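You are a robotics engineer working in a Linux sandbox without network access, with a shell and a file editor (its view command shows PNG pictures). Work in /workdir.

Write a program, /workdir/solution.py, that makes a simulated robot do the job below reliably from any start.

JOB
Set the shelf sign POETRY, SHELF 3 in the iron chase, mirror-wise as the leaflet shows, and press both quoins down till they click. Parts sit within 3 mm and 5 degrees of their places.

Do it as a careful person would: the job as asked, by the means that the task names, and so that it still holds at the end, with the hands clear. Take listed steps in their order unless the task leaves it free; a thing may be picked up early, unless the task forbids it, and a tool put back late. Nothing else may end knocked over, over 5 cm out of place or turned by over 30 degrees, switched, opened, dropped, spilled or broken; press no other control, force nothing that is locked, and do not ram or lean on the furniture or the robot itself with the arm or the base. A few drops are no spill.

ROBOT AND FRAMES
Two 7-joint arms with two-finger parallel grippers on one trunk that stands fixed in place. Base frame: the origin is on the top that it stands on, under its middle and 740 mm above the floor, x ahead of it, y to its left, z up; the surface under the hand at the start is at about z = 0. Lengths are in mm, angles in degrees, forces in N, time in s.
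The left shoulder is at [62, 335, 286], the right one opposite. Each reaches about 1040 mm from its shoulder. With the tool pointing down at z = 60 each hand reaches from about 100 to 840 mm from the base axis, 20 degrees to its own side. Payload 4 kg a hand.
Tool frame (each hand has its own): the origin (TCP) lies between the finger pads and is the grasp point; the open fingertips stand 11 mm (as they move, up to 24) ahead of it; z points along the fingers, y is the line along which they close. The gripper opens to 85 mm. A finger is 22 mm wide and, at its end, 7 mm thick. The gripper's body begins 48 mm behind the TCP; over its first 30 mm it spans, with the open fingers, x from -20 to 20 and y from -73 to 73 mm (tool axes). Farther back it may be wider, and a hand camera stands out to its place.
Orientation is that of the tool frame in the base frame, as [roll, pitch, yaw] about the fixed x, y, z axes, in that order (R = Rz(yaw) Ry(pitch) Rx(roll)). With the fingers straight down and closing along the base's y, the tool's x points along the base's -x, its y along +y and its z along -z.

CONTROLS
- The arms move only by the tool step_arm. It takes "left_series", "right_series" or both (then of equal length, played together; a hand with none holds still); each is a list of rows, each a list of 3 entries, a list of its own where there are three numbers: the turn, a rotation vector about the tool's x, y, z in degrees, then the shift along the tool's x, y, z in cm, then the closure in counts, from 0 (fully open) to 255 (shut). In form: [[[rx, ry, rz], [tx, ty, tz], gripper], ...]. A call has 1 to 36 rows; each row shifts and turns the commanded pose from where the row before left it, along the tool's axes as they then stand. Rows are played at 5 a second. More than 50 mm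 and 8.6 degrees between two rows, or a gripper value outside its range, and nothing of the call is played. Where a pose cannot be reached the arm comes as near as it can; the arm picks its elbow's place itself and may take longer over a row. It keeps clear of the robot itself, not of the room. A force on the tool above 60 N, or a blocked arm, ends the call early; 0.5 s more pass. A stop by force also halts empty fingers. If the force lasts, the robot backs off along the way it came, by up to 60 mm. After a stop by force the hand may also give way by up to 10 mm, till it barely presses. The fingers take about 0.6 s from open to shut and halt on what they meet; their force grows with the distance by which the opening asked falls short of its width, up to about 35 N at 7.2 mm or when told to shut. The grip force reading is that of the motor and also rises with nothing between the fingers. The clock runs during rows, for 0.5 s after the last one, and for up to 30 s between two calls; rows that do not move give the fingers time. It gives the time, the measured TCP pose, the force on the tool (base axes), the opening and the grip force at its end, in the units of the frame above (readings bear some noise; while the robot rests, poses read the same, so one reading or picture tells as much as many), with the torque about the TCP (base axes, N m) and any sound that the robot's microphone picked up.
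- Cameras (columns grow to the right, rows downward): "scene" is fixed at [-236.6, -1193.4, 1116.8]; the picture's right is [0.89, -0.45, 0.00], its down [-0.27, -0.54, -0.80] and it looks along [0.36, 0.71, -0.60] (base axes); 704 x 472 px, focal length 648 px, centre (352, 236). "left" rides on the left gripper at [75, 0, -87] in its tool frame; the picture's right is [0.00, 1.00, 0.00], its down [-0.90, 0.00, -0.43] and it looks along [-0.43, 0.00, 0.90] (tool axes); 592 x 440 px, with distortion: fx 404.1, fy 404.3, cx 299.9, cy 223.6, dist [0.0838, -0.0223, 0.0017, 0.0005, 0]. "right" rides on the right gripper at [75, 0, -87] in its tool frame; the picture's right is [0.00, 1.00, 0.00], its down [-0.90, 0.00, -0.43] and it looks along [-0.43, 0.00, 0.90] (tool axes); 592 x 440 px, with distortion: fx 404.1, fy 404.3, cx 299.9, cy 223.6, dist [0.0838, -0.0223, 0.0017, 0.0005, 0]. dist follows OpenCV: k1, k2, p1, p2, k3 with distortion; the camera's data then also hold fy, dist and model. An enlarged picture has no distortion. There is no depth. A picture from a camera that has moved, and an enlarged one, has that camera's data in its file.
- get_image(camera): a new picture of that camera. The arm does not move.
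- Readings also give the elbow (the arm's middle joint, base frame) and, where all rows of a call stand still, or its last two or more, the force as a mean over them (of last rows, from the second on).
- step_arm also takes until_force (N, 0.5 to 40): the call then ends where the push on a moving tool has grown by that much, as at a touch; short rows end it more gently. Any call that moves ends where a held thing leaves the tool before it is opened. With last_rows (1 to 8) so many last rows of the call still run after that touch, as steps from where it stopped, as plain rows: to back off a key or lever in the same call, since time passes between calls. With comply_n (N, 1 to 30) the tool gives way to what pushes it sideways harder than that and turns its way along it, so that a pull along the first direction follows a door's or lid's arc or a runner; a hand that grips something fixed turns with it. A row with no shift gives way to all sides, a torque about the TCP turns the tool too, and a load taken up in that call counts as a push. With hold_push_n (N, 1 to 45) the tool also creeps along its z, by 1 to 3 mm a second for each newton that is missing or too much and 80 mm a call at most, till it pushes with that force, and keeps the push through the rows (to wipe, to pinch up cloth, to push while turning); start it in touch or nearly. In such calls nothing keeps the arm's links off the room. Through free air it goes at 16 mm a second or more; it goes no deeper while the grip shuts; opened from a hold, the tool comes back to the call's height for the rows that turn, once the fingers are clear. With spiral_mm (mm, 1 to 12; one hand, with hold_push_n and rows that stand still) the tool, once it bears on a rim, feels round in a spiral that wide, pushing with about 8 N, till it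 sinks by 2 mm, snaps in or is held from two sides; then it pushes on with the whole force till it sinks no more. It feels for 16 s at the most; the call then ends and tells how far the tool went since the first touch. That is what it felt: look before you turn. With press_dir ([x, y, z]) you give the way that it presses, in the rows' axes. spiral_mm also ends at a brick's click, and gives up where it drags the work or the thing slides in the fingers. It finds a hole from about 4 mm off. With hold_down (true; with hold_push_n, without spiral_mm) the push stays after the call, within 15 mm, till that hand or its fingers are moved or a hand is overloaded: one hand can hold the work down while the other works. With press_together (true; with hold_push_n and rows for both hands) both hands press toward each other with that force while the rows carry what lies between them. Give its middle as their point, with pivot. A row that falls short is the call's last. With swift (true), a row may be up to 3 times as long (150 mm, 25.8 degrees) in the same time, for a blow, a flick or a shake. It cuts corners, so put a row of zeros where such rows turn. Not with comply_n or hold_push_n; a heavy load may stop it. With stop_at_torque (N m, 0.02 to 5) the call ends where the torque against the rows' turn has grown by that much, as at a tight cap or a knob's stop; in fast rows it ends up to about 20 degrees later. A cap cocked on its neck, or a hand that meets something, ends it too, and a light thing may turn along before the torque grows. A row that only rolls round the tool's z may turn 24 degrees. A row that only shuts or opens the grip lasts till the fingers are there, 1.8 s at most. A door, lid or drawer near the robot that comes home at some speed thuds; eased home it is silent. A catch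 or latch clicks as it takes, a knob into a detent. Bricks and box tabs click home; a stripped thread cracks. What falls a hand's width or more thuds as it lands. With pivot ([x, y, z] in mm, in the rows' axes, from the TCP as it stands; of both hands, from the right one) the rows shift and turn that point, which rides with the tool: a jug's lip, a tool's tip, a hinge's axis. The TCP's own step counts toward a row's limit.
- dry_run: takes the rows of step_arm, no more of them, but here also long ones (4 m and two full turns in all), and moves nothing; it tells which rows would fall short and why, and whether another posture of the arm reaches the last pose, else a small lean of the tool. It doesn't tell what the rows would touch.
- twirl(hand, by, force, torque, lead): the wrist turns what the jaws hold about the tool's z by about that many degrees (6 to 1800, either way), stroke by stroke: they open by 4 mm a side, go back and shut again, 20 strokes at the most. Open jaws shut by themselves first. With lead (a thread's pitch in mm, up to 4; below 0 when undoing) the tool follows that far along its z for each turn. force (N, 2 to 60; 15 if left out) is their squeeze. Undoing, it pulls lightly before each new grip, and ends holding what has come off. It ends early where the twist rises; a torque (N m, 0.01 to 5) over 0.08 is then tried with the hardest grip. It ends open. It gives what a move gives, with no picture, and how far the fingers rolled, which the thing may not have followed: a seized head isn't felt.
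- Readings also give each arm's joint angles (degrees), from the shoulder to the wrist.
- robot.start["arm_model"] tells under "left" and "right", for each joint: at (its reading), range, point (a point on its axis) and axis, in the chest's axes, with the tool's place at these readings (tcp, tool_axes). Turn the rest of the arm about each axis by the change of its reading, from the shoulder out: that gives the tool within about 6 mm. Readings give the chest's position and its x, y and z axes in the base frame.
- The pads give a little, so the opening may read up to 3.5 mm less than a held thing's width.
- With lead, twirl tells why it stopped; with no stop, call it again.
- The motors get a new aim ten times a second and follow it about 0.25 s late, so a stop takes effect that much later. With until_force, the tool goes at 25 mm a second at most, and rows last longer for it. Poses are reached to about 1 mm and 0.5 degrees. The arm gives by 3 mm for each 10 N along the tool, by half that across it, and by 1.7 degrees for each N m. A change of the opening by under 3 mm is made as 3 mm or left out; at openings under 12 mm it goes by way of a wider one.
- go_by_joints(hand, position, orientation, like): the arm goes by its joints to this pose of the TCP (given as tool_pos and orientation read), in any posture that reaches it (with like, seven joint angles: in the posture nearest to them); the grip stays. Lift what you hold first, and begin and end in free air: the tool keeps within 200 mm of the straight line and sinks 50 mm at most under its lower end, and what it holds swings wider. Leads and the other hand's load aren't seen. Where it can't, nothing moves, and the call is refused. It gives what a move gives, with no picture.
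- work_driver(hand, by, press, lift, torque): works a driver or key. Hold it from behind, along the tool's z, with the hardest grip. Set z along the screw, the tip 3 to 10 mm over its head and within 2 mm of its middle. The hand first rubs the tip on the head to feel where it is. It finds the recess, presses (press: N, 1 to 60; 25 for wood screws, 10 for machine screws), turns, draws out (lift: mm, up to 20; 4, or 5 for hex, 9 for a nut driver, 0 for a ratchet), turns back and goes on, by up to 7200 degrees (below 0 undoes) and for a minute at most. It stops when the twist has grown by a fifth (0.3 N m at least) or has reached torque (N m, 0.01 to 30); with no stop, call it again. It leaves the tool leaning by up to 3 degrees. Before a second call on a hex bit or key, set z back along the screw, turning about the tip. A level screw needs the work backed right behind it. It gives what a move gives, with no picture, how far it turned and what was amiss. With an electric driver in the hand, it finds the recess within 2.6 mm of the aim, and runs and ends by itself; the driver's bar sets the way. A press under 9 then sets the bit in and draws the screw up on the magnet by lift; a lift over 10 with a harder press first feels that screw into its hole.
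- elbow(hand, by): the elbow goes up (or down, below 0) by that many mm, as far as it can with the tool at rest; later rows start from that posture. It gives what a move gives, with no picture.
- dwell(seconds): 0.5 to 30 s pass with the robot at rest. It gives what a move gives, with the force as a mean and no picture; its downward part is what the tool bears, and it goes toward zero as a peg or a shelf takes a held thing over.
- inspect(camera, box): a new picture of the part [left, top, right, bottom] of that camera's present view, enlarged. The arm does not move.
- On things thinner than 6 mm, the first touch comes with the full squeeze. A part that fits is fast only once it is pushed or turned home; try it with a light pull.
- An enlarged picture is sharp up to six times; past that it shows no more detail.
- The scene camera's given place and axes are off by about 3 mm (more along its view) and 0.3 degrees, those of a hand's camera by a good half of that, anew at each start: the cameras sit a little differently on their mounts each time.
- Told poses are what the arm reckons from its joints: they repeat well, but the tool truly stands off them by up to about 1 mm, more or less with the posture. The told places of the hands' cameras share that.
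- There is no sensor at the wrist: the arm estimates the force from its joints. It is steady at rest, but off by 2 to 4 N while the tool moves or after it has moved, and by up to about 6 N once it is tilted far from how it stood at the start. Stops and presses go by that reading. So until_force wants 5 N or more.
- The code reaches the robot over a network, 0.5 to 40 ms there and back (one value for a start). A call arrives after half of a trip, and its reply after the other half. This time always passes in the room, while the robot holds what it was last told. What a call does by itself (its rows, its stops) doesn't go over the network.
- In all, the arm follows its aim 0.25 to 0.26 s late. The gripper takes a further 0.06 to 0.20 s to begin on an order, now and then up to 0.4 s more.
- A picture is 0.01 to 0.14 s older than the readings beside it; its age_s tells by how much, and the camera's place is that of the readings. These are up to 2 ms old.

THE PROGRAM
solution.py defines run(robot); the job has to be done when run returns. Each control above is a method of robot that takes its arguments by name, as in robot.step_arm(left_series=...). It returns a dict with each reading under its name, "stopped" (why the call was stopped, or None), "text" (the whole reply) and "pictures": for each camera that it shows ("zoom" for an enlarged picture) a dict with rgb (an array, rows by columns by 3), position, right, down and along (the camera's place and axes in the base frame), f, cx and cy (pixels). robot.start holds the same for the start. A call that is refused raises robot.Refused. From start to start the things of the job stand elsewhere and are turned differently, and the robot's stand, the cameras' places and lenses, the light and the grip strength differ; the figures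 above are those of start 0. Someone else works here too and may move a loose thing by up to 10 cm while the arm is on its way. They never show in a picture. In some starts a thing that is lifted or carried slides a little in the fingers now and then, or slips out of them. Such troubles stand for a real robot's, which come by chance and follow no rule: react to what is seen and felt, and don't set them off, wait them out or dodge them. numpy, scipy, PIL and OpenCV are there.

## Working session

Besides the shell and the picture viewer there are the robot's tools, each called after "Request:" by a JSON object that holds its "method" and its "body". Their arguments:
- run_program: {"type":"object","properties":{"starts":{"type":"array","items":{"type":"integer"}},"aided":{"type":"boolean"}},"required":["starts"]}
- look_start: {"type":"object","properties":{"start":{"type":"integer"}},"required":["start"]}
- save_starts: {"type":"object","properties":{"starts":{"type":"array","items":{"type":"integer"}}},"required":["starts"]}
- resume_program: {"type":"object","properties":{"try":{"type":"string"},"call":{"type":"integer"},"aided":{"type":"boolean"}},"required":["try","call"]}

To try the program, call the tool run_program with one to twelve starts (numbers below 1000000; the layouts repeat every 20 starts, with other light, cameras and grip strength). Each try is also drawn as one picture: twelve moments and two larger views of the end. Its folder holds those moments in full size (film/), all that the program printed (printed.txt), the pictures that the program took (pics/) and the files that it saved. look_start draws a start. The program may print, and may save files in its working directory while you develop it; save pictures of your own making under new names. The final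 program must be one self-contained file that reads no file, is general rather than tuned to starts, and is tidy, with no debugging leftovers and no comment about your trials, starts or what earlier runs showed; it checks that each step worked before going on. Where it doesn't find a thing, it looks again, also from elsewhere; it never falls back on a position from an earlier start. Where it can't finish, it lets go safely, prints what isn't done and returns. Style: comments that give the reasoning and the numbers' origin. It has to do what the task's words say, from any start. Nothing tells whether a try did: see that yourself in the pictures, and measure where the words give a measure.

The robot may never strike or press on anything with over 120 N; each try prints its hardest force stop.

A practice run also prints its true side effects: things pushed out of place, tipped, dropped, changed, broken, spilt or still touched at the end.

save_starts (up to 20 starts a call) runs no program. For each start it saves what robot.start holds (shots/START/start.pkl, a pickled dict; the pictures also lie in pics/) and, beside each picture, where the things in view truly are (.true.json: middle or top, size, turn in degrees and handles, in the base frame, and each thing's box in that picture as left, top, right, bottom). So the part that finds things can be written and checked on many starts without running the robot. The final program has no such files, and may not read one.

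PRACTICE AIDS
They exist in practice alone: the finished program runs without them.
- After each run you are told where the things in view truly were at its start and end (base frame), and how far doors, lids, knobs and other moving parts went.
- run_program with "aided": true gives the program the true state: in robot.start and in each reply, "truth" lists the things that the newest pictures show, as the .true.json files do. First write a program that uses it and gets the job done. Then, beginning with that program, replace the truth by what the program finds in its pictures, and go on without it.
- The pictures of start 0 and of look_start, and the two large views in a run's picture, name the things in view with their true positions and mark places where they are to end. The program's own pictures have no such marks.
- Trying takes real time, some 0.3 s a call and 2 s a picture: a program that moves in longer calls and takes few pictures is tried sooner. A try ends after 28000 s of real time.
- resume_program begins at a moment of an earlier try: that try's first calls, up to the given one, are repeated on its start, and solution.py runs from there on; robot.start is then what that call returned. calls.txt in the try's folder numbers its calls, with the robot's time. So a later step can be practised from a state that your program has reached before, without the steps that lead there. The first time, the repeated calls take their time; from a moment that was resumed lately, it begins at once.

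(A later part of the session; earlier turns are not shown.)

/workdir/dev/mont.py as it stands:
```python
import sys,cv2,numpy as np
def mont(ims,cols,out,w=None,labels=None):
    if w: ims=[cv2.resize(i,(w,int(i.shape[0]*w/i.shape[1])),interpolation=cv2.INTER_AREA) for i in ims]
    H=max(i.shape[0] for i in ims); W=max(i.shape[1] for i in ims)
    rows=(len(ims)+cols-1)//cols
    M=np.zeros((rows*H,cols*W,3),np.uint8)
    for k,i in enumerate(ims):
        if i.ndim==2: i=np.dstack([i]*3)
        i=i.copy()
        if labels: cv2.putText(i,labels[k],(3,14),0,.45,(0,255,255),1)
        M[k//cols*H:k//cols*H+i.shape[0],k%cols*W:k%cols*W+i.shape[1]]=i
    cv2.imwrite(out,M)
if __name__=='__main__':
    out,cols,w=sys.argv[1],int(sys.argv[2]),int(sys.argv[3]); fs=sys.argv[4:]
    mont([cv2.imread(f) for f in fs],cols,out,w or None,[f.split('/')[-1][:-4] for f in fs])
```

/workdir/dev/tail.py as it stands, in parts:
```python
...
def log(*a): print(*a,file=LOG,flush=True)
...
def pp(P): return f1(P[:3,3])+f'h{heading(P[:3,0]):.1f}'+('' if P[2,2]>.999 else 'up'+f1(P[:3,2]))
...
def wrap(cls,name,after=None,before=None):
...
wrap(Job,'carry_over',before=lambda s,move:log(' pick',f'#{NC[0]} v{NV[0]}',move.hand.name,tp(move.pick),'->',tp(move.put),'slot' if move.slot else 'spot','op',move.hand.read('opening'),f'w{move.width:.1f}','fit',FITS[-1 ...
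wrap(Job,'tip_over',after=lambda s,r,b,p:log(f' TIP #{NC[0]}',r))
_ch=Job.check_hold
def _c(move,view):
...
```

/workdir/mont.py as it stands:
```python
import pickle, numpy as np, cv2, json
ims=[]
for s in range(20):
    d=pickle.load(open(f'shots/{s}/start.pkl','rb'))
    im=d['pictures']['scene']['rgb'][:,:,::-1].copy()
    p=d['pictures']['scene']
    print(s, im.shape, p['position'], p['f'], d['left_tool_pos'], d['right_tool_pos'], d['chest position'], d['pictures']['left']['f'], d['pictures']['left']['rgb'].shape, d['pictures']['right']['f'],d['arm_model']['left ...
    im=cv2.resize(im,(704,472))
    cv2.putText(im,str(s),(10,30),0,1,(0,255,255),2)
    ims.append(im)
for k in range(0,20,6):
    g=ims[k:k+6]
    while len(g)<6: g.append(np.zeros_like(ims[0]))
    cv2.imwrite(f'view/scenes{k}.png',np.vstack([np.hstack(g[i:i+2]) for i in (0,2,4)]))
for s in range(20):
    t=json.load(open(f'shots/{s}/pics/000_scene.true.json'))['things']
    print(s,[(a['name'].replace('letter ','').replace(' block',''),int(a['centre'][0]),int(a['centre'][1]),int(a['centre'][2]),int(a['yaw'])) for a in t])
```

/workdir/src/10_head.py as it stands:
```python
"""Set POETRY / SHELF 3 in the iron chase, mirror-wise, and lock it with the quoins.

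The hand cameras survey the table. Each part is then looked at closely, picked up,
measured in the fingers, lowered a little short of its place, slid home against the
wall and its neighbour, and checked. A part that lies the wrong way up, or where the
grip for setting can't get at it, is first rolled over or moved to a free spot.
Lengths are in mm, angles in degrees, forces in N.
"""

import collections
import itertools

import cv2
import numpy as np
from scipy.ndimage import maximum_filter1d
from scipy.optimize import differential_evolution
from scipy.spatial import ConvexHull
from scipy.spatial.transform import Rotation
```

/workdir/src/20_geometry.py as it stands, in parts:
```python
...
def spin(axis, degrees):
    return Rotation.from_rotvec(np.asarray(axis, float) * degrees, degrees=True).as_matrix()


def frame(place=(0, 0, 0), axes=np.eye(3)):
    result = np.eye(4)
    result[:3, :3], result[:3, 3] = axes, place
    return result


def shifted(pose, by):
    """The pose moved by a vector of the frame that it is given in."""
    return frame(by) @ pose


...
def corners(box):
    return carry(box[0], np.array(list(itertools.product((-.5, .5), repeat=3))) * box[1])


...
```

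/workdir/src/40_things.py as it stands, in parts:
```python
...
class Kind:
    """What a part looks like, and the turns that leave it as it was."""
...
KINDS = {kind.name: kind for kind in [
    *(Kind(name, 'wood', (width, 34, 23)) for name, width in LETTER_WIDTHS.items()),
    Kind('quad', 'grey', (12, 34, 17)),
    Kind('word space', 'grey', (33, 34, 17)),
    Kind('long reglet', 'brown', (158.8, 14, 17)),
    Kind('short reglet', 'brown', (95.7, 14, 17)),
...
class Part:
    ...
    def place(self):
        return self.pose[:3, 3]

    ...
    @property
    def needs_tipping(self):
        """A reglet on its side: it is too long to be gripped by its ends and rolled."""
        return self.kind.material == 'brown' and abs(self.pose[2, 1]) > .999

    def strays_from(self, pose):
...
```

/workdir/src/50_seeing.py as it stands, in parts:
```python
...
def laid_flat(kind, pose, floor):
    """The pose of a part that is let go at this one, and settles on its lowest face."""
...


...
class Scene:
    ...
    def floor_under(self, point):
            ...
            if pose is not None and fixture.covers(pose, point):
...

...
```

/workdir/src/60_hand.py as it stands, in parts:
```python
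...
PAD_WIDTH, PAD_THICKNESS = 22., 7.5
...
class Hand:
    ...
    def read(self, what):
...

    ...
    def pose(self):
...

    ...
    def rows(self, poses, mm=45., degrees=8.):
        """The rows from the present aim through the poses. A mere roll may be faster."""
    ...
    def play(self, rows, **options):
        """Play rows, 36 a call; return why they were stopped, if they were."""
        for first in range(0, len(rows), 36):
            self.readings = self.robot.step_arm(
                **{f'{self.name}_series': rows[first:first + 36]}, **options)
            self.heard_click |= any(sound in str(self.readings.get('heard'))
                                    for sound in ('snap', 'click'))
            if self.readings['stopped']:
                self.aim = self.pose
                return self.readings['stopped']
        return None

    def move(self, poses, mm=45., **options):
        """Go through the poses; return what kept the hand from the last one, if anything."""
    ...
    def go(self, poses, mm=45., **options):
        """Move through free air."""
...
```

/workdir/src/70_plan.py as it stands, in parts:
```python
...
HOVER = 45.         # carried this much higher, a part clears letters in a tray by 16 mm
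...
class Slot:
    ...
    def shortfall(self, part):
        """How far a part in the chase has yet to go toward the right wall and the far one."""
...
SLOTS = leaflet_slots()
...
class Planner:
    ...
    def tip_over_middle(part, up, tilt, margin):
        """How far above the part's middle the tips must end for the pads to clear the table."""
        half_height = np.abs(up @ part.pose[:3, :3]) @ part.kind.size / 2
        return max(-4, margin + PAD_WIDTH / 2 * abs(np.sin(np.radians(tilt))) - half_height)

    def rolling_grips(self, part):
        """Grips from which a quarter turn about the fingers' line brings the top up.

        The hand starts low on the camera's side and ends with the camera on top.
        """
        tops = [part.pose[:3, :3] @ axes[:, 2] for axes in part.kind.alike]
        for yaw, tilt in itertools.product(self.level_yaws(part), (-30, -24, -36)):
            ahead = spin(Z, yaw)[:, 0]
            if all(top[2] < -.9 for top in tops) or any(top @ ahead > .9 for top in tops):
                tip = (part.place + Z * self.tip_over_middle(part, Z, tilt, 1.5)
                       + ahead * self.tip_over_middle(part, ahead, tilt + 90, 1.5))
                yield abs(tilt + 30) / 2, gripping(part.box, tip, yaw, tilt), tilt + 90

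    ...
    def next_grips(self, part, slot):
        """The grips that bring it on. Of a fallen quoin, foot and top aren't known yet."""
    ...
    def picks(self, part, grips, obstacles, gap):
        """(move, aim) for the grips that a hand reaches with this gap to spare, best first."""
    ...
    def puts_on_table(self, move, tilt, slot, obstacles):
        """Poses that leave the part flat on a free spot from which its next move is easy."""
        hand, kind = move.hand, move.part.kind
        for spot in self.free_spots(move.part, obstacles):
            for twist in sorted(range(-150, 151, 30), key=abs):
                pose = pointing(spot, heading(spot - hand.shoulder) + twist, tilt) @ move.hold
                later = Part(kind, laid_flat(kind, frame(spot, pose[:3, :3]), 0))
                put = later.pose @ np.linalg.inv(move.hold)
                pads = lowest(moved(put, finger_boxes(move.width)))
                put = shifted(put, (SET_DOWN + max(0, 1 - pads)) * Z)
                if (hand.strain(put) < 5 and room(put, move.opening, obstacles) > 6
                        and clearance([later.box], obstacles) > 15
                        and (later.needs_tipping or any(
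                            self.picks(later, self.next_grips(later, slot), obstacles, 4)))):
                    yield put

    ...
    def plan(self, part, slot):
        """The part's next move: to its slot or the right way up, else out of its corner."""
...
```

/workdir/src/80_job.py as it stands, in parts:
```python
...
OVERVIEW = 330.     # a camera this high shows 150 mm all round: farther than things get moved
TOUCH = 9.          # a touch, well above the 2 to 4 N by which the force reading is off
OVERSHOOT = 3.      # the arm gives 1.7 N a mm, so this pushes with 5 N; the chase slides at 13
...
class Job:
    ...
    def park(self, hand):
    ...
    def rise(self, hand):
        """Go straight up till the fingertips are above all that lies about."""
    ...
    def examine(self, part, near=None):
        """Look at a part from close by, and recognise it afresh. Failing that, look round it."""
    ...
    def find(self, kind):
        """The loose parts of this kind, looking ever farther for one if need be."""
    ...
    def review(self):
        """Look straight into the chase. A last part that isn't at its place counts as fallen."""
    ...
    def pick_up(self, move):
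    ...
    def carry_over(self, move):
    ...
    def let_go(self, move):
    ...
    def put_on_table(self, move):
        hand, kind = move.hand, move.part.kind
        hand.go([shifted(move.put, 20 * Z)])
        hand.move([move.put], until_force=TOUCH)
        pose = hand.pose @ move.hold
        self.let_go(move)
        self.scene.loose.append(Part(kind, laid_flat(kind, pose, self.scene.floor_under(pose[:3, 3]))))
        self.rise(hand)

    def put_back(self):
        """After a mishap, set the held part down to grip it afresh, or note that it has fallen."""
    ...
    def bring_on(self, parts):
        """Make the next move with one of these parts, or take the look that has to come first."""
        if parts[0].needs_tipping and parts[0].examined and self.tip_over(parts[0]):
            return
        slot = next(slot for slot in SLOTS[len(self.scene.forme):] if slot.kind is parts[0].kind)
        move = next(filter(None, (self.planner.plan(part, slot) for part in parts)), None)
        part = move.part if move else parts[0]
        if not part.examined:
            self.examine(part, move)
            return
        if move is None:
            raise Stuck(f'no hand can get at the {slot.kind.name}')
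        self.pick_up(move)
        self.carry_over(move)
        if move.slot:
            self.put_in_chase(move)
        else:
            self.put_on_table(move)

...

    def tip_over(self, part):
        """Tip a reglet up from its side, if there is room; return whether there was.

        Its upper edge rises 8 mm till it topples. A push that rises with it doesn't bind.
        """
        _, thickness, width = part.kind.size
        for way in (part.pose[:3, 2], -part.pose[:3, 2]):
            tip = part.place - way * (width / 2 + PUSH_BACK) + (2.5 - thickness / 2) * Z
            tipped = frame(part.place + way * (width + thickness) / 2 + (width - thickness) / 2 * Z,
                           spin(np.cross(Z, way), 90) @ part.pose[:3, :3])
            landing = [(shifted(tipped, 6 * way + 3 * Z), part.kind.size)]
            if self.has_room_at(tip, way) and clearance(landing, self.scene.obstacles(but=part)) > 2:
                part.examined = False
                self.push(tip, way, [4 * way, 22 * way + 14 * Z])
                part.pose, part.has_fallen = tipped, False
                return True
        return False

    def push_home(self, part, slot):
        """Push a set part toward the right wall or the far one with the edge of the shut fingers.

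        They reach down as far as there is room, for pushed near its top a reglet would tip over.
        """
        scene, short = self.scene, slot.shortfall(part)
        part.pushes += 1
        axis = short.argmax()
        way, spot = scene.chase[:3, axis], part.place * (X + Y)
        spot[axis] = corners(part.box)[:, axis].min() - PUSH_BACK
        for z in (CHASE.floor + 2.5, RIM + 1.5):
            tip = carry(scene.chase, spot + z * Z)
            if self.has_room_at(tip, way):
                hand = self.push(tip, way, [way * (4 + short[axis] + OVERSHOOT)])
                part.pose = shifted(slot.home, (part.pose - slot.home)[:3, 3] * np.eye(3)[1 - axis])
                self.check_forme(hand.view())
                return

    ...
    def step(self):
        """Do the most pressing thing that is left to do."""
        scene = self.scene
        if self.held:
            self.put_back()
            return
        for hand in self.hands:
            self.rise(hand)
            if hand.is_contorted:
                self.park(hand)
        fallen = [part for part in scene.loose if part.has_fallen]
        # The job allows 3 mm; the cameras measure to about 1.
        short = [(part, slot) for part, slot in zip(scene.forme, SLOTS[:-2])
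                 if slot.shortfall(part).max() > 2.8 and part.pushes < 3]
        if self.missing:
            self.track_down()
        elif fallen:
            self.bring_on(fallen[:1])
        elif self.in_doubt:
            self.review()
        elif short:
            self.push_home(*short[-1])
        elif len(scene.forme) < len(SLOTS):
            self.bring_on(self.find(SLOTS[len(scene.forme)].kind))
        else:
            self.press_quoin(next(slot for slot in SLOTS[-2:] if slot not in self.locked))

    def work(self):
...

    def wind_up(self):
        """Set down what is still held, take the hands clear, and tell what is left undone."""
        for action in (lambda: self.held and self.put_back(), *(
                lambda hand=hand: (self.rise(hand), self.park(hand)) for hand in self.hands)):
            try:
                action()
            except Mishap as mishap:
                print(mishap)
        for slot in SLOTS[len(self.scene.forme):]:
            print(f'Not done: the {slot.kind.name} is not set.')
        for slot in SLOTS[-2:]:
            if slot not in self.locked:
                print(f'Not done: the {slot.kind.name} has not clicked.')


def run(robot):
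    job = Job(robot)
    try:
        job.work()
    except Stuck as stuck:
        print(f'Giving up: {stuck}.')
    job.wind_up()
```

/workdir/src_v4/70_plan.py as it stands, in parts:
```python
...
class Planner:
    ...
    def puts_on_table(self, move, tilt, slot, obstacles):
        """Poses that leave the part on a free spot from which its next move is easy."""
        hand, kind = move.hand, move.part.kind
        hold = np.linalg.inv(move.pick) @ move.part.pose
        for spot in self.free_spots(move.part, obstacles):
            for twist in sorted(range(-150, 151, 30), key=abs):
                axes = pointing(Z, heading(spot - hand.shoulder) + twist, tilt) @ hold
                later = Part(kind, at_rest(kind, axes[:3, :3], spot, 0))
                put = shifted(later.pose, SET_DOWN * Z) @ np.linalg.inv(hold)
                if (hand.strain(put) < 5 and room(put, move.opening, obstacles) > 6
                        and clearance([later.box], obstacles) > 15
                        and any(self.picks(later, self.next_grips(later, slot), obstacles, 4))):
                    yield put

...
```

Request:
{"method": "resume_program", "body": {"try": "023_start25", "call": 25}}

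```text
start 25: the program ran to its end; ended at 148 s after 88 calls; force stops 0; side effects: none; picture: runs/024_start25/film.png
truly, at the start (base frame, mm): iron chase middle [340.0, -82.0, 8.0], turned -100.0 degrees; narrow quad middle [156.0, -22.0, 9.0], turned 5.0 degrees; letter p block middle [468.0, -189.0, 12.0], turned 77.0 degrees; letter o block middle [523.0, -218.0, 12.0], turned -17.0 degrees; letter e block middle [98.0, -41.0, 12.0], turned 150.0 degrees; letter t block middle [390.0, -328.0, 18.0], turned -60.0 degrees; letter r block middle [234.0, -470.0, 12.0], turned 139.0 degrees; letter y block middle [623.0, -341.0, 12.0], turned 25.0 degrees; narrow quad middle [271.0, -291.0, 9.0], turned 54.0 degrees; long reglet middle [465.0, -55.0, 9.0], turned -82.0 degrees; letter s block middle [525.0, -329.0, 12.0], turned 84.0 degrees; letter h block middle [318.0, 380.0, 12.0], turned 37.0 degrees; letter e block middle [242.0, 92.0, 12.0], turned 38.0 degrees; letter l block middle [337.0, 272.0, 12.0], turned -172.0 degrees; letter f block middle [453.0, 164.0, 18.0], turned 105.0 degrees; word space block middle [296.0, 109.0, 9.0], turned 6.0 degrees
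truly, at the end (base frame, mm): iron chase middle [340.0, -82.0, 8.0], turned -100.0 degrees; narrow quad middle [156.0, -22.0, 9.0], turned 5.0 degrees; letter p block middle [468.0, -189.0, 12.0], turned 77.0 degrees; letter o block middle [523.0, -218.0, 12.0], turned -17.0 degrees; letter e block middle [98.0, -41.0, 12.0], turned 150.0 degrees; letter t block middle [390.0, -328.0, 18.0], turned -60.0 degrees; letter r block middle [234.0, -470.0, 12.0], turned 139.0 degrees; letter y block middle [623.0, -341.0, 12.0], turned 25.0 degrees; narrow quad middle [271.0, -291.0, 9.0], turned 54.0 degrees; long reglet middle [466.0, -55.0, 9.0], turned -82.0 degrees; letter s block middle [525.0, -329.0, 12.0], turned 84.0 degrees; letter l block middle [337.0, 272.0, 12.0], turned -172.0 degrees; letter f block middle [453.0, 164.0, 18.0], turned 105.0 degrees; figure three block middle [70.0, -184.0, 12.0], turned 179.0 degrees; long reglet middle [523.0, -54.0, 9.0], turned -93.0 degrees; short reglet middle [172.0, -118.0, 9.0], turned 100.0 degrees
```

```bash
cd /workdir && cut -c1-260 runs/024_start25/log.txt; cat runs/024_start25/printed.txt
```

```text
 exam v1 long reglet (466.9 -55.3 8.5)h97.8 -> ['long reglet(465.9 -55.6 8.5)h97.8*'] gone []
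 exam v2 long reglet (480.8 -53.6 8.5)h97.8 -> ['long reglet(482.4 -53.3 8.5)h97.8*'] gone []
CASE long reglet needs False
 exam v3 long reglet (467.5 -55.4 8.5)h97.8 -> ['long reglet(466.1 -55.5 8.5)h97.8*'] gone []
CASE long reglet needs False
 exam v4 long reglet (481.0 -53.5 8.5)h97.8 -> ['long reglet(482.8 -53.6 8.5)h97.8*'] gone []
CASE long reglet needs False
 exam v5 long reglet (467.9 -55.6 8.5)h97.8 -> ['long reglet(466.5 -55.7 8.5)h97.7*'] gone []
CASE long reglet needs False
 exam v6 short reglet (173.1 -116.9 8.5)h10.2 -> ['short reglet(172.1 -116.6 8.5)h9.9*'] gone []
 exam v7 short reglet (174.7 -131.3 8.5)h9.9 -> ['short reglet(174.9 -133.9 8.5)h10.2*'] gone []
CASE short reglet needs False
 exam v8 short reglet (172.3 -119.2 8.5)h10.2 -> ['short reglet(172.1 -118.2 8.5)h10.2*'] gone []
CASE short reglet needs False
 exam v9 short reglet (174.7 -132.9 8.5)h10.2 -> ['short reglet(174.8 -133.9 8.5)h10.1*'] gone []
CASE short reglet needs False
 exam v10 short reglet (172.2 -119.2 8.5)h10.1 -> ['short reglet(171.5 -118.0 8.5)h10.0*'] gone []
CASE short reglet needs False
```

```bash
cd /workdir && cat dev/vv.py; cat dev/lib.py; python3 dev/vv.py 024_start25 1 2 6 7
```

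```text
import sys; sys.path.insert(0,'/workdir/dev')
from lib import *
def scene_of(q):
    sc=Scene(); sc.chase,sc.leaflet,sc.trays=q['chase'],q['leaflet'],q['trays']
    for n,P,e in q['loose']: sc.loose.append(Part(KINDS.get(n,LUMP),P)); sc.loose[-1].examined=e
    sc.forme=[Part(KINDS[n],P) for n,P in q['forme']]; return sc
def load(run,n):
    run=sorted(glob.glob(f'/workdir/runs/{run}*'))[0]
    d=pickle.load(open(f'{run}/v/{n}.pkl','rb')); c=d['pic']; c['rgb']=cv2.imdecode(c['rgb'],1)
    v=View(c,d['eye'],d['blockers']); v.rgb=c['rgb']; v.tool=d['tool']; v.table=d['table']
    return v,scene_of(d['scene'])
def overlay(v,sc,k=1,extra=()):
    im=cv2.resize(np.ascontiguousarray(v.rgb[:,:,::-1]),None,fx=k,fy=k,interpolation=cv2.INTER_CUBIC)
    if sc.chase is not None:
        draw(v.rgb,v,CHASE.outline,sc.chase,k,sc.forme_boxes(),im)
        for p in sc.forme: draw(v.rgb,v,p.kind.outline,sc.chase@p.pose,k,sc.forme_boxes(but=p),im,(255,255,0))
    for p in sc.loose+list(extra): draw(v.rgb,v,p.kind.outline,p.pose,k,(),im,(255,0,255))
    return im
COL={'red':(0,0,255),'blue':(255,0,0),'brown':(20,70,140),'grey':(160,160,160),'wood':(0,220,255),'table':(0,80,0)}
def chartim(ch):
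    im=cv2.remap(np.ascontiguousarray(ch.view.rgb[:,:,::-1]),ch.view.project(ch.points).astype(np.float32),None,cv2.INTER_LINEAR); im[~ch.valid]//=3
    m=np.zeros_like(im)
    for k,c in COL.items(): m[ch.masks[k]&ch.valid]=c
    return np.hstack([im,m])[::-1].copy()
if __name__=='__main__':
    # vv.py run [plain] n n n
    a=sys.argv[2:]; plain=a[0]=='p'; a=a[plain:]
    ims=[]
    for n in a:
        v,sc=load(sys.argv[1],n); ims.append(np.ascontiguousarray(v.rgb[:,:,::-1]) if plain else overlay(v,sc))
    mont(ims,min(3,len(ims)) if len(ims)!=4 else 2,'/workdir/view/a.png',labels=a)
import glob,pickle,json,sys,time
for f in sorted(glob.glob('/workdir/src/*.py')): exec(compile(open(f).read(),f,'exec'))
np.set_printoptions(suppress=True,precision=2,linewidth=200)
from mont import mont
def undist(c):
    if 'dist' not in c: return c
    K=np.array([[c['f'],0,c['cx']-.5],[0,c['fy'],c['cy']-.5],[0,0,1]]); K2=K.copy(); K2[1,1]=c['f']
    d=dict(c); d['rgb']=cv2.undistort(np.ascontiguousarray(c['rgb']),K,np.array(c['dist']),None,K2); del d['dist']; return d
def tool(r,h): return frame(r[h+'_tool_pos'],Rotation.from_euler('xyz',r[h+'_orientation'],degrees=True).as_matrix())
def draw(rgb,view,outline,pose,k=1,blockers=(),im=None,col=(0,255,0)):
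    if im is None: im=cv2.resize(np.ascontiguousarray(rgb[:,:,::-1]),None,fx=k,fy=k,interpolation=cv2.INTER_CUBIC)
    p,n,i=outline.shown(view,pose,blockers)
    for u in view.project(p): cv2.circle(im,tuple(np.rint(((u+.5)*k-.5)*16).astype(int)),10,col,-1,cv2.LINE_AA,4)
    return im
def pad_outline_dev():
    yi,yo,zt,zb,x=44.3,49.6,7.8,-26.3,11
    E=[]
    for s in(1,-1):
        q=[(x,s*yi,zb),(x,s*yi,zt-2),(x,s*yo,zt-2),(x,s*yo,zb)]
        E+=[(q[0],q[1],X,X,False),(q[2],q[3],X,X,False)]+[(q[3],q[0],X,X,False)]*3+[((x,s*yi,zt),(x,s*yo,zt),X,X,False)]*2
    return Outline(E,1.)
def calib(pic,T):
    c=dict(undist(pic))
    for k in('right','down','along'): c[k]=np.array(c[k])@T[:3,:3]
    P,s=max((fit([View(c,(75,0,-86.8))],pad_outline_dev(),frame(z*Z),[(False,a,5) for a in(X,Y,Z)],rounds=5) for z in(-4,0,4)),key=lambda r:r[1])
    return np.array([75,0,-86.8])-P[:3,3],s
def truth(n):
    T={}
    for f in glob.glob(f'/workdir/shots/{n%20}/pics/*.true.json'):
        for t in json.load(open(f))['things']: T[(t['name'],tuple(t['centre']))]=t
    return list(T.values())
def kname(n):
    if n.startswith('letter'): return n.split()[1].upper()
    return {'narrow quad':'quad','word space block':'word space','figure three block':'3'}.get(n,n)
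NEED=sorted(list('POETRYSHELF3AN')+['quad','quad','word space','long reglet','long reglet','short reglet','red quoin','blue quoin'])
def compare(sc,s,quiet=False):
    import collections
    got=collections.Counter(p.kind.name for p in sc.loose); need=collections.Counter(NEED); msg=[]; E=[]
    for t in truth(s):
        n=kname(t['name'])
        if n=='iron chase':
            msg.append('chase %s %.1f'%((sc.chase[:2,3]-t['centre'][:2]).round(1),wrapped(heading(sc.chase[:3,0])-t['yaw'])) if sc.chase is not None else 'NO CHASE'); continue
        c=[p for p in sc.loose if p.kind.name==n and np.linalg.norm(p.place[:2]-t['centre'][:2])<12]
        if not c: msg.append(f'MISS {n} {t["centre"]}'); continue
        p=c[0]; e=p.place-t['centre']; a=min(angle_between(p.pose,frame(axes=spin(Z,t['yaw'])@q)) for q in p.kind.alike); E.append((np.linalg.norm(e[:2]),min(a,abs(180-a),abs(90-a))))
        if np.linalg.norm(e)>3 or a>5: msg.append(f'{n} {e.round(1)} {a:.0f}')
    print(s,'missing',dict(need-got),'extra',[(p.kind.name,p.place[:2].round().tolist()) for p in sc.loose if p.kind.name in (got-need)],'trays',len(sc.trays),'leaf',None if sc.leaflet is None else (sc.leaflet[:2,3].round().tolist(),float(round(heading(sc.leaflet[:3,0]),1))),'err',np.mean(E,0),np.max(E,0),msg)
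```

View /workdir/view/a.png

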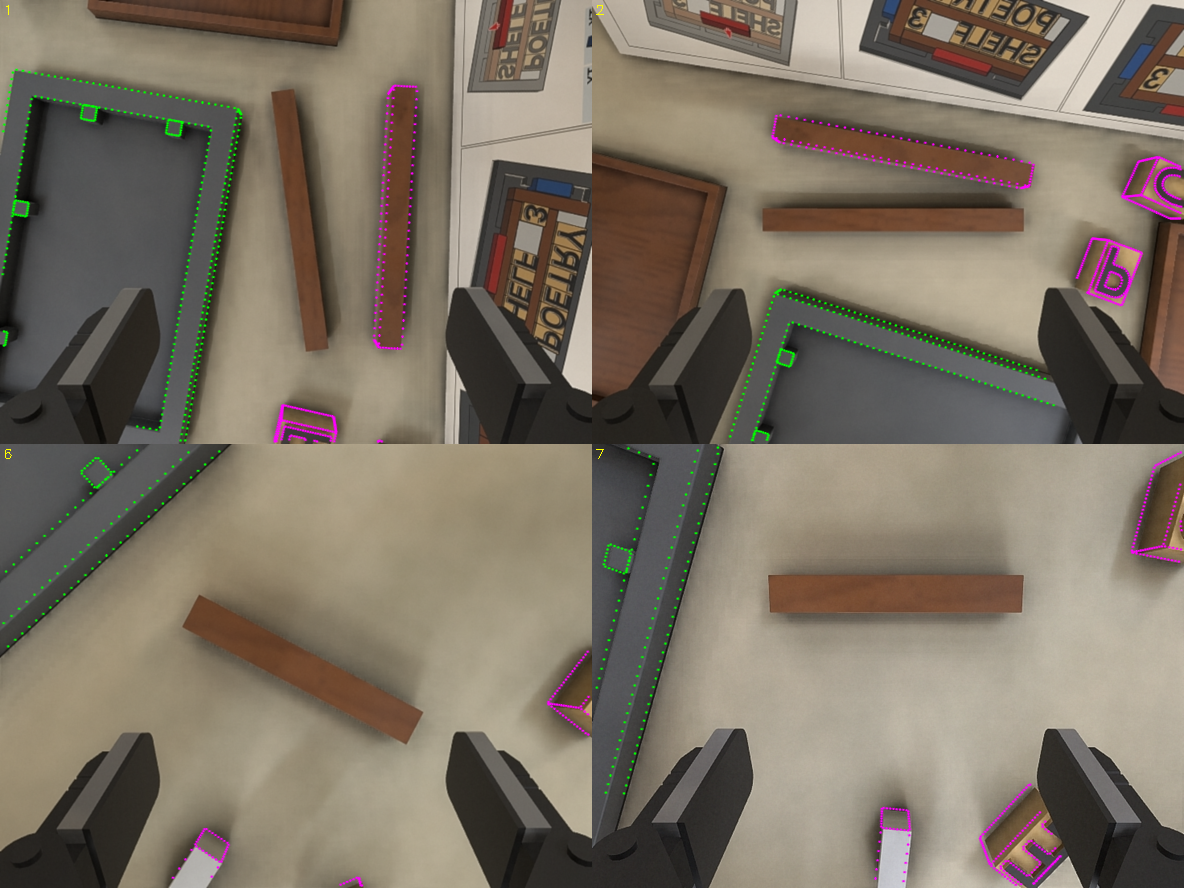

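```bash
cd /workdir && rm -rf src_v5 && cp -r src src_v5 && python3 - <<'EOF'
import re
def sub(f,a,b):
    s=open(f).read(); assert s.count(a)==1,(f,a,s.count(a)); open(f,'w').write(s.replace(a,b))
sub('src/40_things.py','''    def needs_tipping(self):
        """A reglet on its side: it is too long to be gripped by its ends and rolled."""
        return self.kind.material == 'brown' and abs(self.pose[2, 1]) > .999
''','''    def top(self):
        return corners(self.box)[:, 2].max()
''')
sub('src/70_plan.py','''        """How far above the part's middle the tips must end for the pads to clear the table."""
        half_height = np.abs(up @ part.pose[:3, :3]) @ part.kind.size / 2
        return max(-4, margin + PAD_WIDTH / 2 * abs(np.sin(np.radians(tilt))) - half_height)
''','''        """How far above the part's middle the tips end.

        The pads have to clear the table, and a tall part must not reach far into the hand.
        """
        half_height = np.abs(up @ part.pose[:3, :3]) @ part.kind.size / 2
        return max(-4, half_height - 21,
                   margin + PAD_WIDTH / 2 * abs(np.sin(np.radians(tilt))) - half_height)
''')
sub('src/70_plan.py','''        tops = [part.pose[:3, :3] @ axes[:, 2] for axes in part.kind.alike]
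''','''        # A reglet on its side is too long to be gripped by its ends. It is stood on end first.
        upward = 0 if part.kind.material == 'brown' and abs(part.pose[2, 1]) > .9 else 2
        tops = [part.pose[:3, :3] @ axes[:, upward] for axes in part.kind.alike]
''')
sub('src/70_plan.py','''                        and (later.needs_tipping or any(
                            self.picks(later, self.next_grips(later, slot), obstacles, 4)))):
''','''                        and any(self.picks(later, self.next_grips(later, slot), obstacles, 4))):
''')
s=open('src/80_job.py').read()
i=s.index('    def tip_over(self'); j=s.index('    def push_home(')
s=s[:i]+s[j:]
open('src/80_job.py','w').write(s)
sub('src/80_job.py','''        if parts[0].needs_tipping and parts[0].examined and self.tip_over(parts[0]):
            return
''','')
sub('src/80_job.py','''        self.scene.loose.append(Part(kind, laid_flat(kind, pose, self.scene.floor_under(pose[:3, 3]))))
        self.rise(hand)
''','''        part = Part(kind, laid_flat(kind, pose, self.scene.floor_under(pose[:3, 3])))
        # A reglet on end shows little from above; the look before the next grip checks it.
        part.examined = part.top > HOVER + 30
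        self.scene.loose.append(part)
        hand.go([shifted(hand.aim, HOVER * Z)])
''')
sub('dev/tail.py',"wrap(Job,'tip_over',after=lambda s,r,b,p:log(f' TIP #{NC[0]}',r))\n",'')
EOF
cat > dev/exp_tip.py <<'EOF'

def run(robot):
    job=Job(robot); sc=job.scene
    for name in ('long reglet','short reglet'):
        slot=next(s for s in SLOTS if s.kind.name==name)
        try:
            part=job.find(KINDS[name])[0]
            job.examine(part); part=job.find(KINDS[name])[0]
            real=part.kind; fake=Kind(name,'brown',real.size[[0,2,1]])
            part.kind=fake; part.pose=part.pose@frame(axes=spin(X,90))
            for k in range(2):
                m=job.planner.plan(part,slot); job.pick_up(m); job.carry_over(m); job.put_on_table(m); part=sc.loose[-1]; log('NOW',pp(part.pose))
            part.kind=real; part.pose=part.pose@frame(axes=spin(X,90))
            for k in range(6):
                if not part.examined:
                    job.examine(part); part=[p for p in sc.loose if p.kind is real][-1]
                log('CASE',pp(part.pose))
                if part.is_upright: break
                m=job.planner.plan(part,slot); job.pick_up(m); job.carry_over(m); job.put_on_table(m); part=sc.loose[-1]
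        except Mishap as e: log('skip',e)
EOF
python3 dev/build.py dev/tail.py dev/exp_tip.py
```

```text
2155 lines
```

Request:
{"method": "resume_program", "body": {"try": "023_start25", "call": 25}}

```text
start 25: the program ran to its end; ended at 293 s after 137 calls; force stops 0; side effects: none; picture: runs/025_start25/film.png
truly, at the start (base frame, mm): iron chase middle [340.0, -82.0, 8.0], turned -100.0 degrees; narrow quad middle [156.0, -22.0, 9.0], turned 5.0 degrees; letter p block middle [468.0, -189.0, 12.0], turned 77.0 degrees; letter o block middle [523.0, -218.0, 12.0], turned -17.0 degrees; letter e block middle [98.0, -41.0, 12.0], turned 150.0 degrees; letter t block middle [390.0, -328.0, 18.0], turned -60.0 degrees; letter r block middle [234.0, -470.0, 12.0], turned 139.0 degrees; letter y block middle [623.0, -341.0, 12.0], turned 25.0 degrees; narrow quad middle [271.0, -291.0, 9.0], turned 54.0 degrees; long reglet middle [465.0, -55.0, 9.0], turned -82.0 degrees; letter s block middle [525.0, -329.0, 12.0], turned 84.0 degrees; letter h block middle [318.0, 380.0, 12.0], turned 37.0 degrees; letter e block middle [242.0, 92.0, 12.0], turned 38.0 degrees; letter l block middle [337.0, 272.0, 12.0], turned -172.0 degrees; letter f block middle [453.0, 164.0, 18.0], turned 105.0 degrees; word space block middle [296.0, 109.0, 9.0], turned 6.0 degrees
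truly, at the end (base frame, mm):
```

```bash
cd /workdir && cut -c1-260 runs/025_start25/log.txt; cat runs/025_start25/printed.txt
```

```text
 exam v1 long reglet (466.9 -55.3 8.5)h97.8 -> ['long reglet(465.9 -55.6 8.5)h97.7*'] gone []
 pick #10 v2 right (455.3 14.8 28.0)(97.9 -30.0) -> (186.1 280.9 151.1)(78.6 60.0) spot op 14.0 w14.0 fit 0.84(-0.9 0.5)0.2
NOW (189.9 298.1 79.4)h175.0up(1.0 -0.2 -0.0)
 pick #25 v3 left (206.7 295.0 158.8)(-10.6 -30.0) -> (210.9 376.5 24.3)(254.7 60.0) spot op 17.3 w17.0 fit 0.90(0.9 -0.1)0.9
NOW (190.4 300.7 7.0)h74.6
 exam v4 long reglet (190.4 300.7 7.0)h74.6up(1.0 -0.3 0.0) -> ['long reglet(192.0 301.0 7.0)h75.0up(1.0 -0.3 0.0)*'] gone []
CASE (192.0 301.0 7.0)h75.0up(1.0 -0.3 0.0)
 pick #45 v5 left (171.6 230.4 27.5)(254.8 -36.0) -> (195.4 319.8 153.2)(254.7 54.0) spot op 16.7 w17.0 fit 0.86(-1.3 -0.6)0.1
CASE (190.3 300.2 79.4)h94.3up(1.0 -0.3 -0.0)
 pick #58 v6 left (204.8 297.8 158.8)(-14.9 -30.0) -> (210.9 376.6 24.3)(254.7 60.0) spot op 14.0 w14.0 fit 0.88(0.3 1.4)0.4
 exam v7 long reglet (190.4 299.1 8.5)h-105.2 -> ['long reglet(191.8 299.9 8.5)h75.0*'] gone []
CASE (191.8 299.9 8.5)h75.0
 exam v8 short reglet (173.1 -116.9 8.5)h10.2 -> ['short reglet(171.2 -116.6 8.5)h9.9*'] gone []
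 pick #81 v9 left (133.6 -122.3 28.0)(189.9 -30.0) -> (203.6 -106.0 88.0)(225.7 60.0) spot op 14.0 w14.0 fit 0.87(0.8 1.0)0.0
NOW (189.7 -120.7 47.8)h5.3up(0.7 -0.7 -0.0)
 pick #94 v10 left (200.6 -131.5 95.7)(-44.5 -30.0) -> (179.6 -193.3 24.3)(-77.5 60.0) spot op 16.7 w17.0 fit 0.89(-0.6 0.6)0.4
NOW (189.2 -239.5 7.0)h-77.6
 exam v11 short reglet (189.2 -239.5 7.0)h-77.6up(-1.0 -0.2 0.0) -> ['short reglet(189.1 -239.5 7.0)h102.7up(1.0 0.2 0.0)*'] gone []
CASE (189.1 -239.5 7.0)h102.7up(1.0 0.2 0.0)
 pick #112 v12 right (180.1 -198.6 27.5)(103.1 -36.0) -> (177.8 -223.5 90.1)(-53.4 54.0) spot op 17.3 w17.0 fit 0.84(0.3 0.9)0.4
CASE (189.9 -240.6 47.9)h20.4up(-0.8 -0.6 -0.0)
 pick #126 v13 right (201.9 -231.9 95.7)(37.0 -30.0) -> (195.5 -287.5 24.3)(96.6 60.0) spot op 14.0 w14.0 fit 0.88(0.3 -0.0)0.5
 exam v14 short reglet (190.2 -240.0 8.5)h-83.4up(0.0 0.0 -1.0) -> ['short reglet(189.5 -240.2 8.5)h97.0*'] gone []
CASE (189.5 -240.2 8.5)h97.0
```

View /workdir/runs/025_start25/film.png

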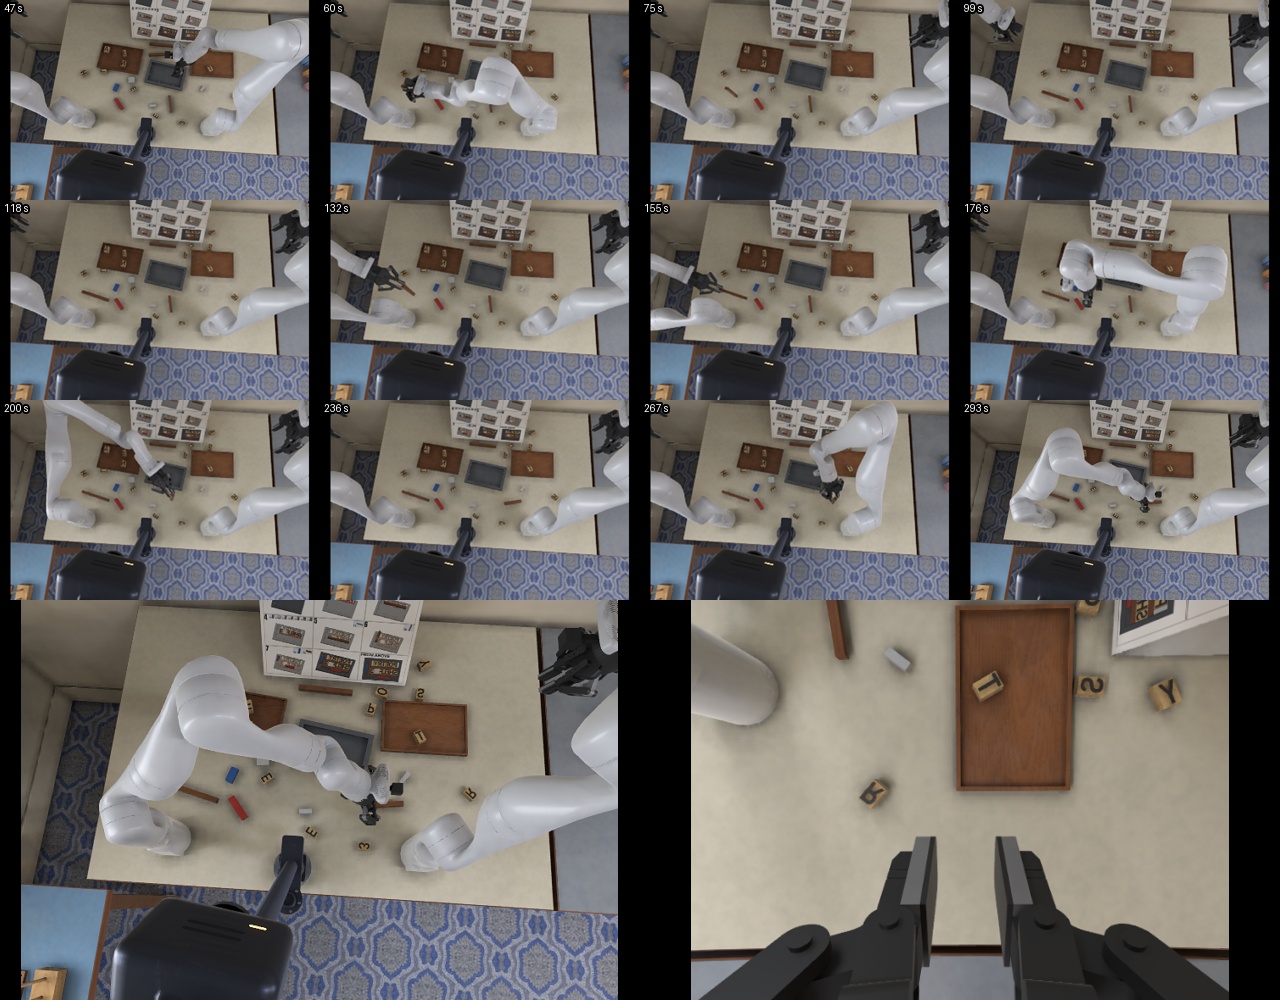

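```bash
cd /workdir && python3 - <<'EOF'
def sub(f,a,b):
    s=open(f).read(); assert s.count(a)==1,(f,a,s.count(a)); open(f,'w').write(s.replace(a,b))
s=open('src/80_job.py').read()
i=s.index('    def wind_up(self):')
s=s[:i]+'''    def wind_up(self):
        """Set down what is still held, and take the hands clear."""
        if self.held:
            with contextlib.suppress(Mishap):
                self.put_back()
        if self.held:
            hand = self.held.hand
            hand.move([shifted(hand.aim, -hand.aim[2, 3] * Z)], until_force=TOUCH)
            self.let_go(self.held)
        for hand in self.hands:
            try:
                self.rise(hand)
                self.park(hand)
            except Mishap as mishap:
                print(f'The {hand.name} hand is not parked: {mishap}.')

    def report(self):
        """Print what is left undone."""
        for slot, part in itertools.zip_longest(SLOTS, self.scene.forme):
            if part is None:
                print(f'Not done: the {slot.kind.name} is not set.')
            elif slot.kind.is_quoin and slot not in self.locked:
                print(f'Not done: the {slot.kind.name} has not clicked.')
            elif np.linalg.norm(slot.shortfall(part)) > TOLERANCE:
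                print(f'Not done: the {slot.kind.name} seems to be off its place.')


def run(robot):
    job = Job(robot)
    try:
        job.work()
        job.review()
    except (Stuck, Mishap) as reason:
        print(f'Stopping: {reason}.')
    finally:
        job.wind_up()
        job.report()
'''
open('src/80_job.py','w').write(s)
sub('src/80_job.py',"TOUCH = 9. ","TOLERANCE = 3.      # what the job allows; the cameras measure a set part to about 1\nTOUCH = 9. ")
sub('src/80_job.py','''        # The job allows 3 mm; the cameras measure to about 1.
''','')
sub('src/80_job.py',"slot.shortfall(part).max() > 2.8","slot.shortfall(part).max() > TOLERANCE - .2")
sub('src/10_head.py',"import collections\n","import collections\nimport contextlib\n")
sub('src/60_hand.py','''            self.readings = self.robot.step_arm(
                **{f'{self.name}_series': rows[first:first + 36]}, **options)
''','''            try:
                self.readings = self.robot.step_arm(
                    **{f'{self.name}_series': rows[first:first + 36]}, **options)
            except self.robot.Refused as refusal:
                self.aim = self.pose
                return str(refusal)
''')
EOF
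python3 dev/build.py dev/tail.py; cat > dev/sum.sh <<'EOF'
#!/bin/bash
for d in "$@"; do for r in /workdir/runs/$d*; do echo "### $r"; grep -E '!!|HUNT|PUSH|amiss|SHORT|dry|END|BACK|GBJ|left the tool|heard' $r/log.txt | cut -c1-${W:-170} | head -${N:-30}; grep -v 'looking again' $r/printed.txt | head -8; done; done
EOF
chmod +x dev/sum.sh
```

```text
2153 lines
```

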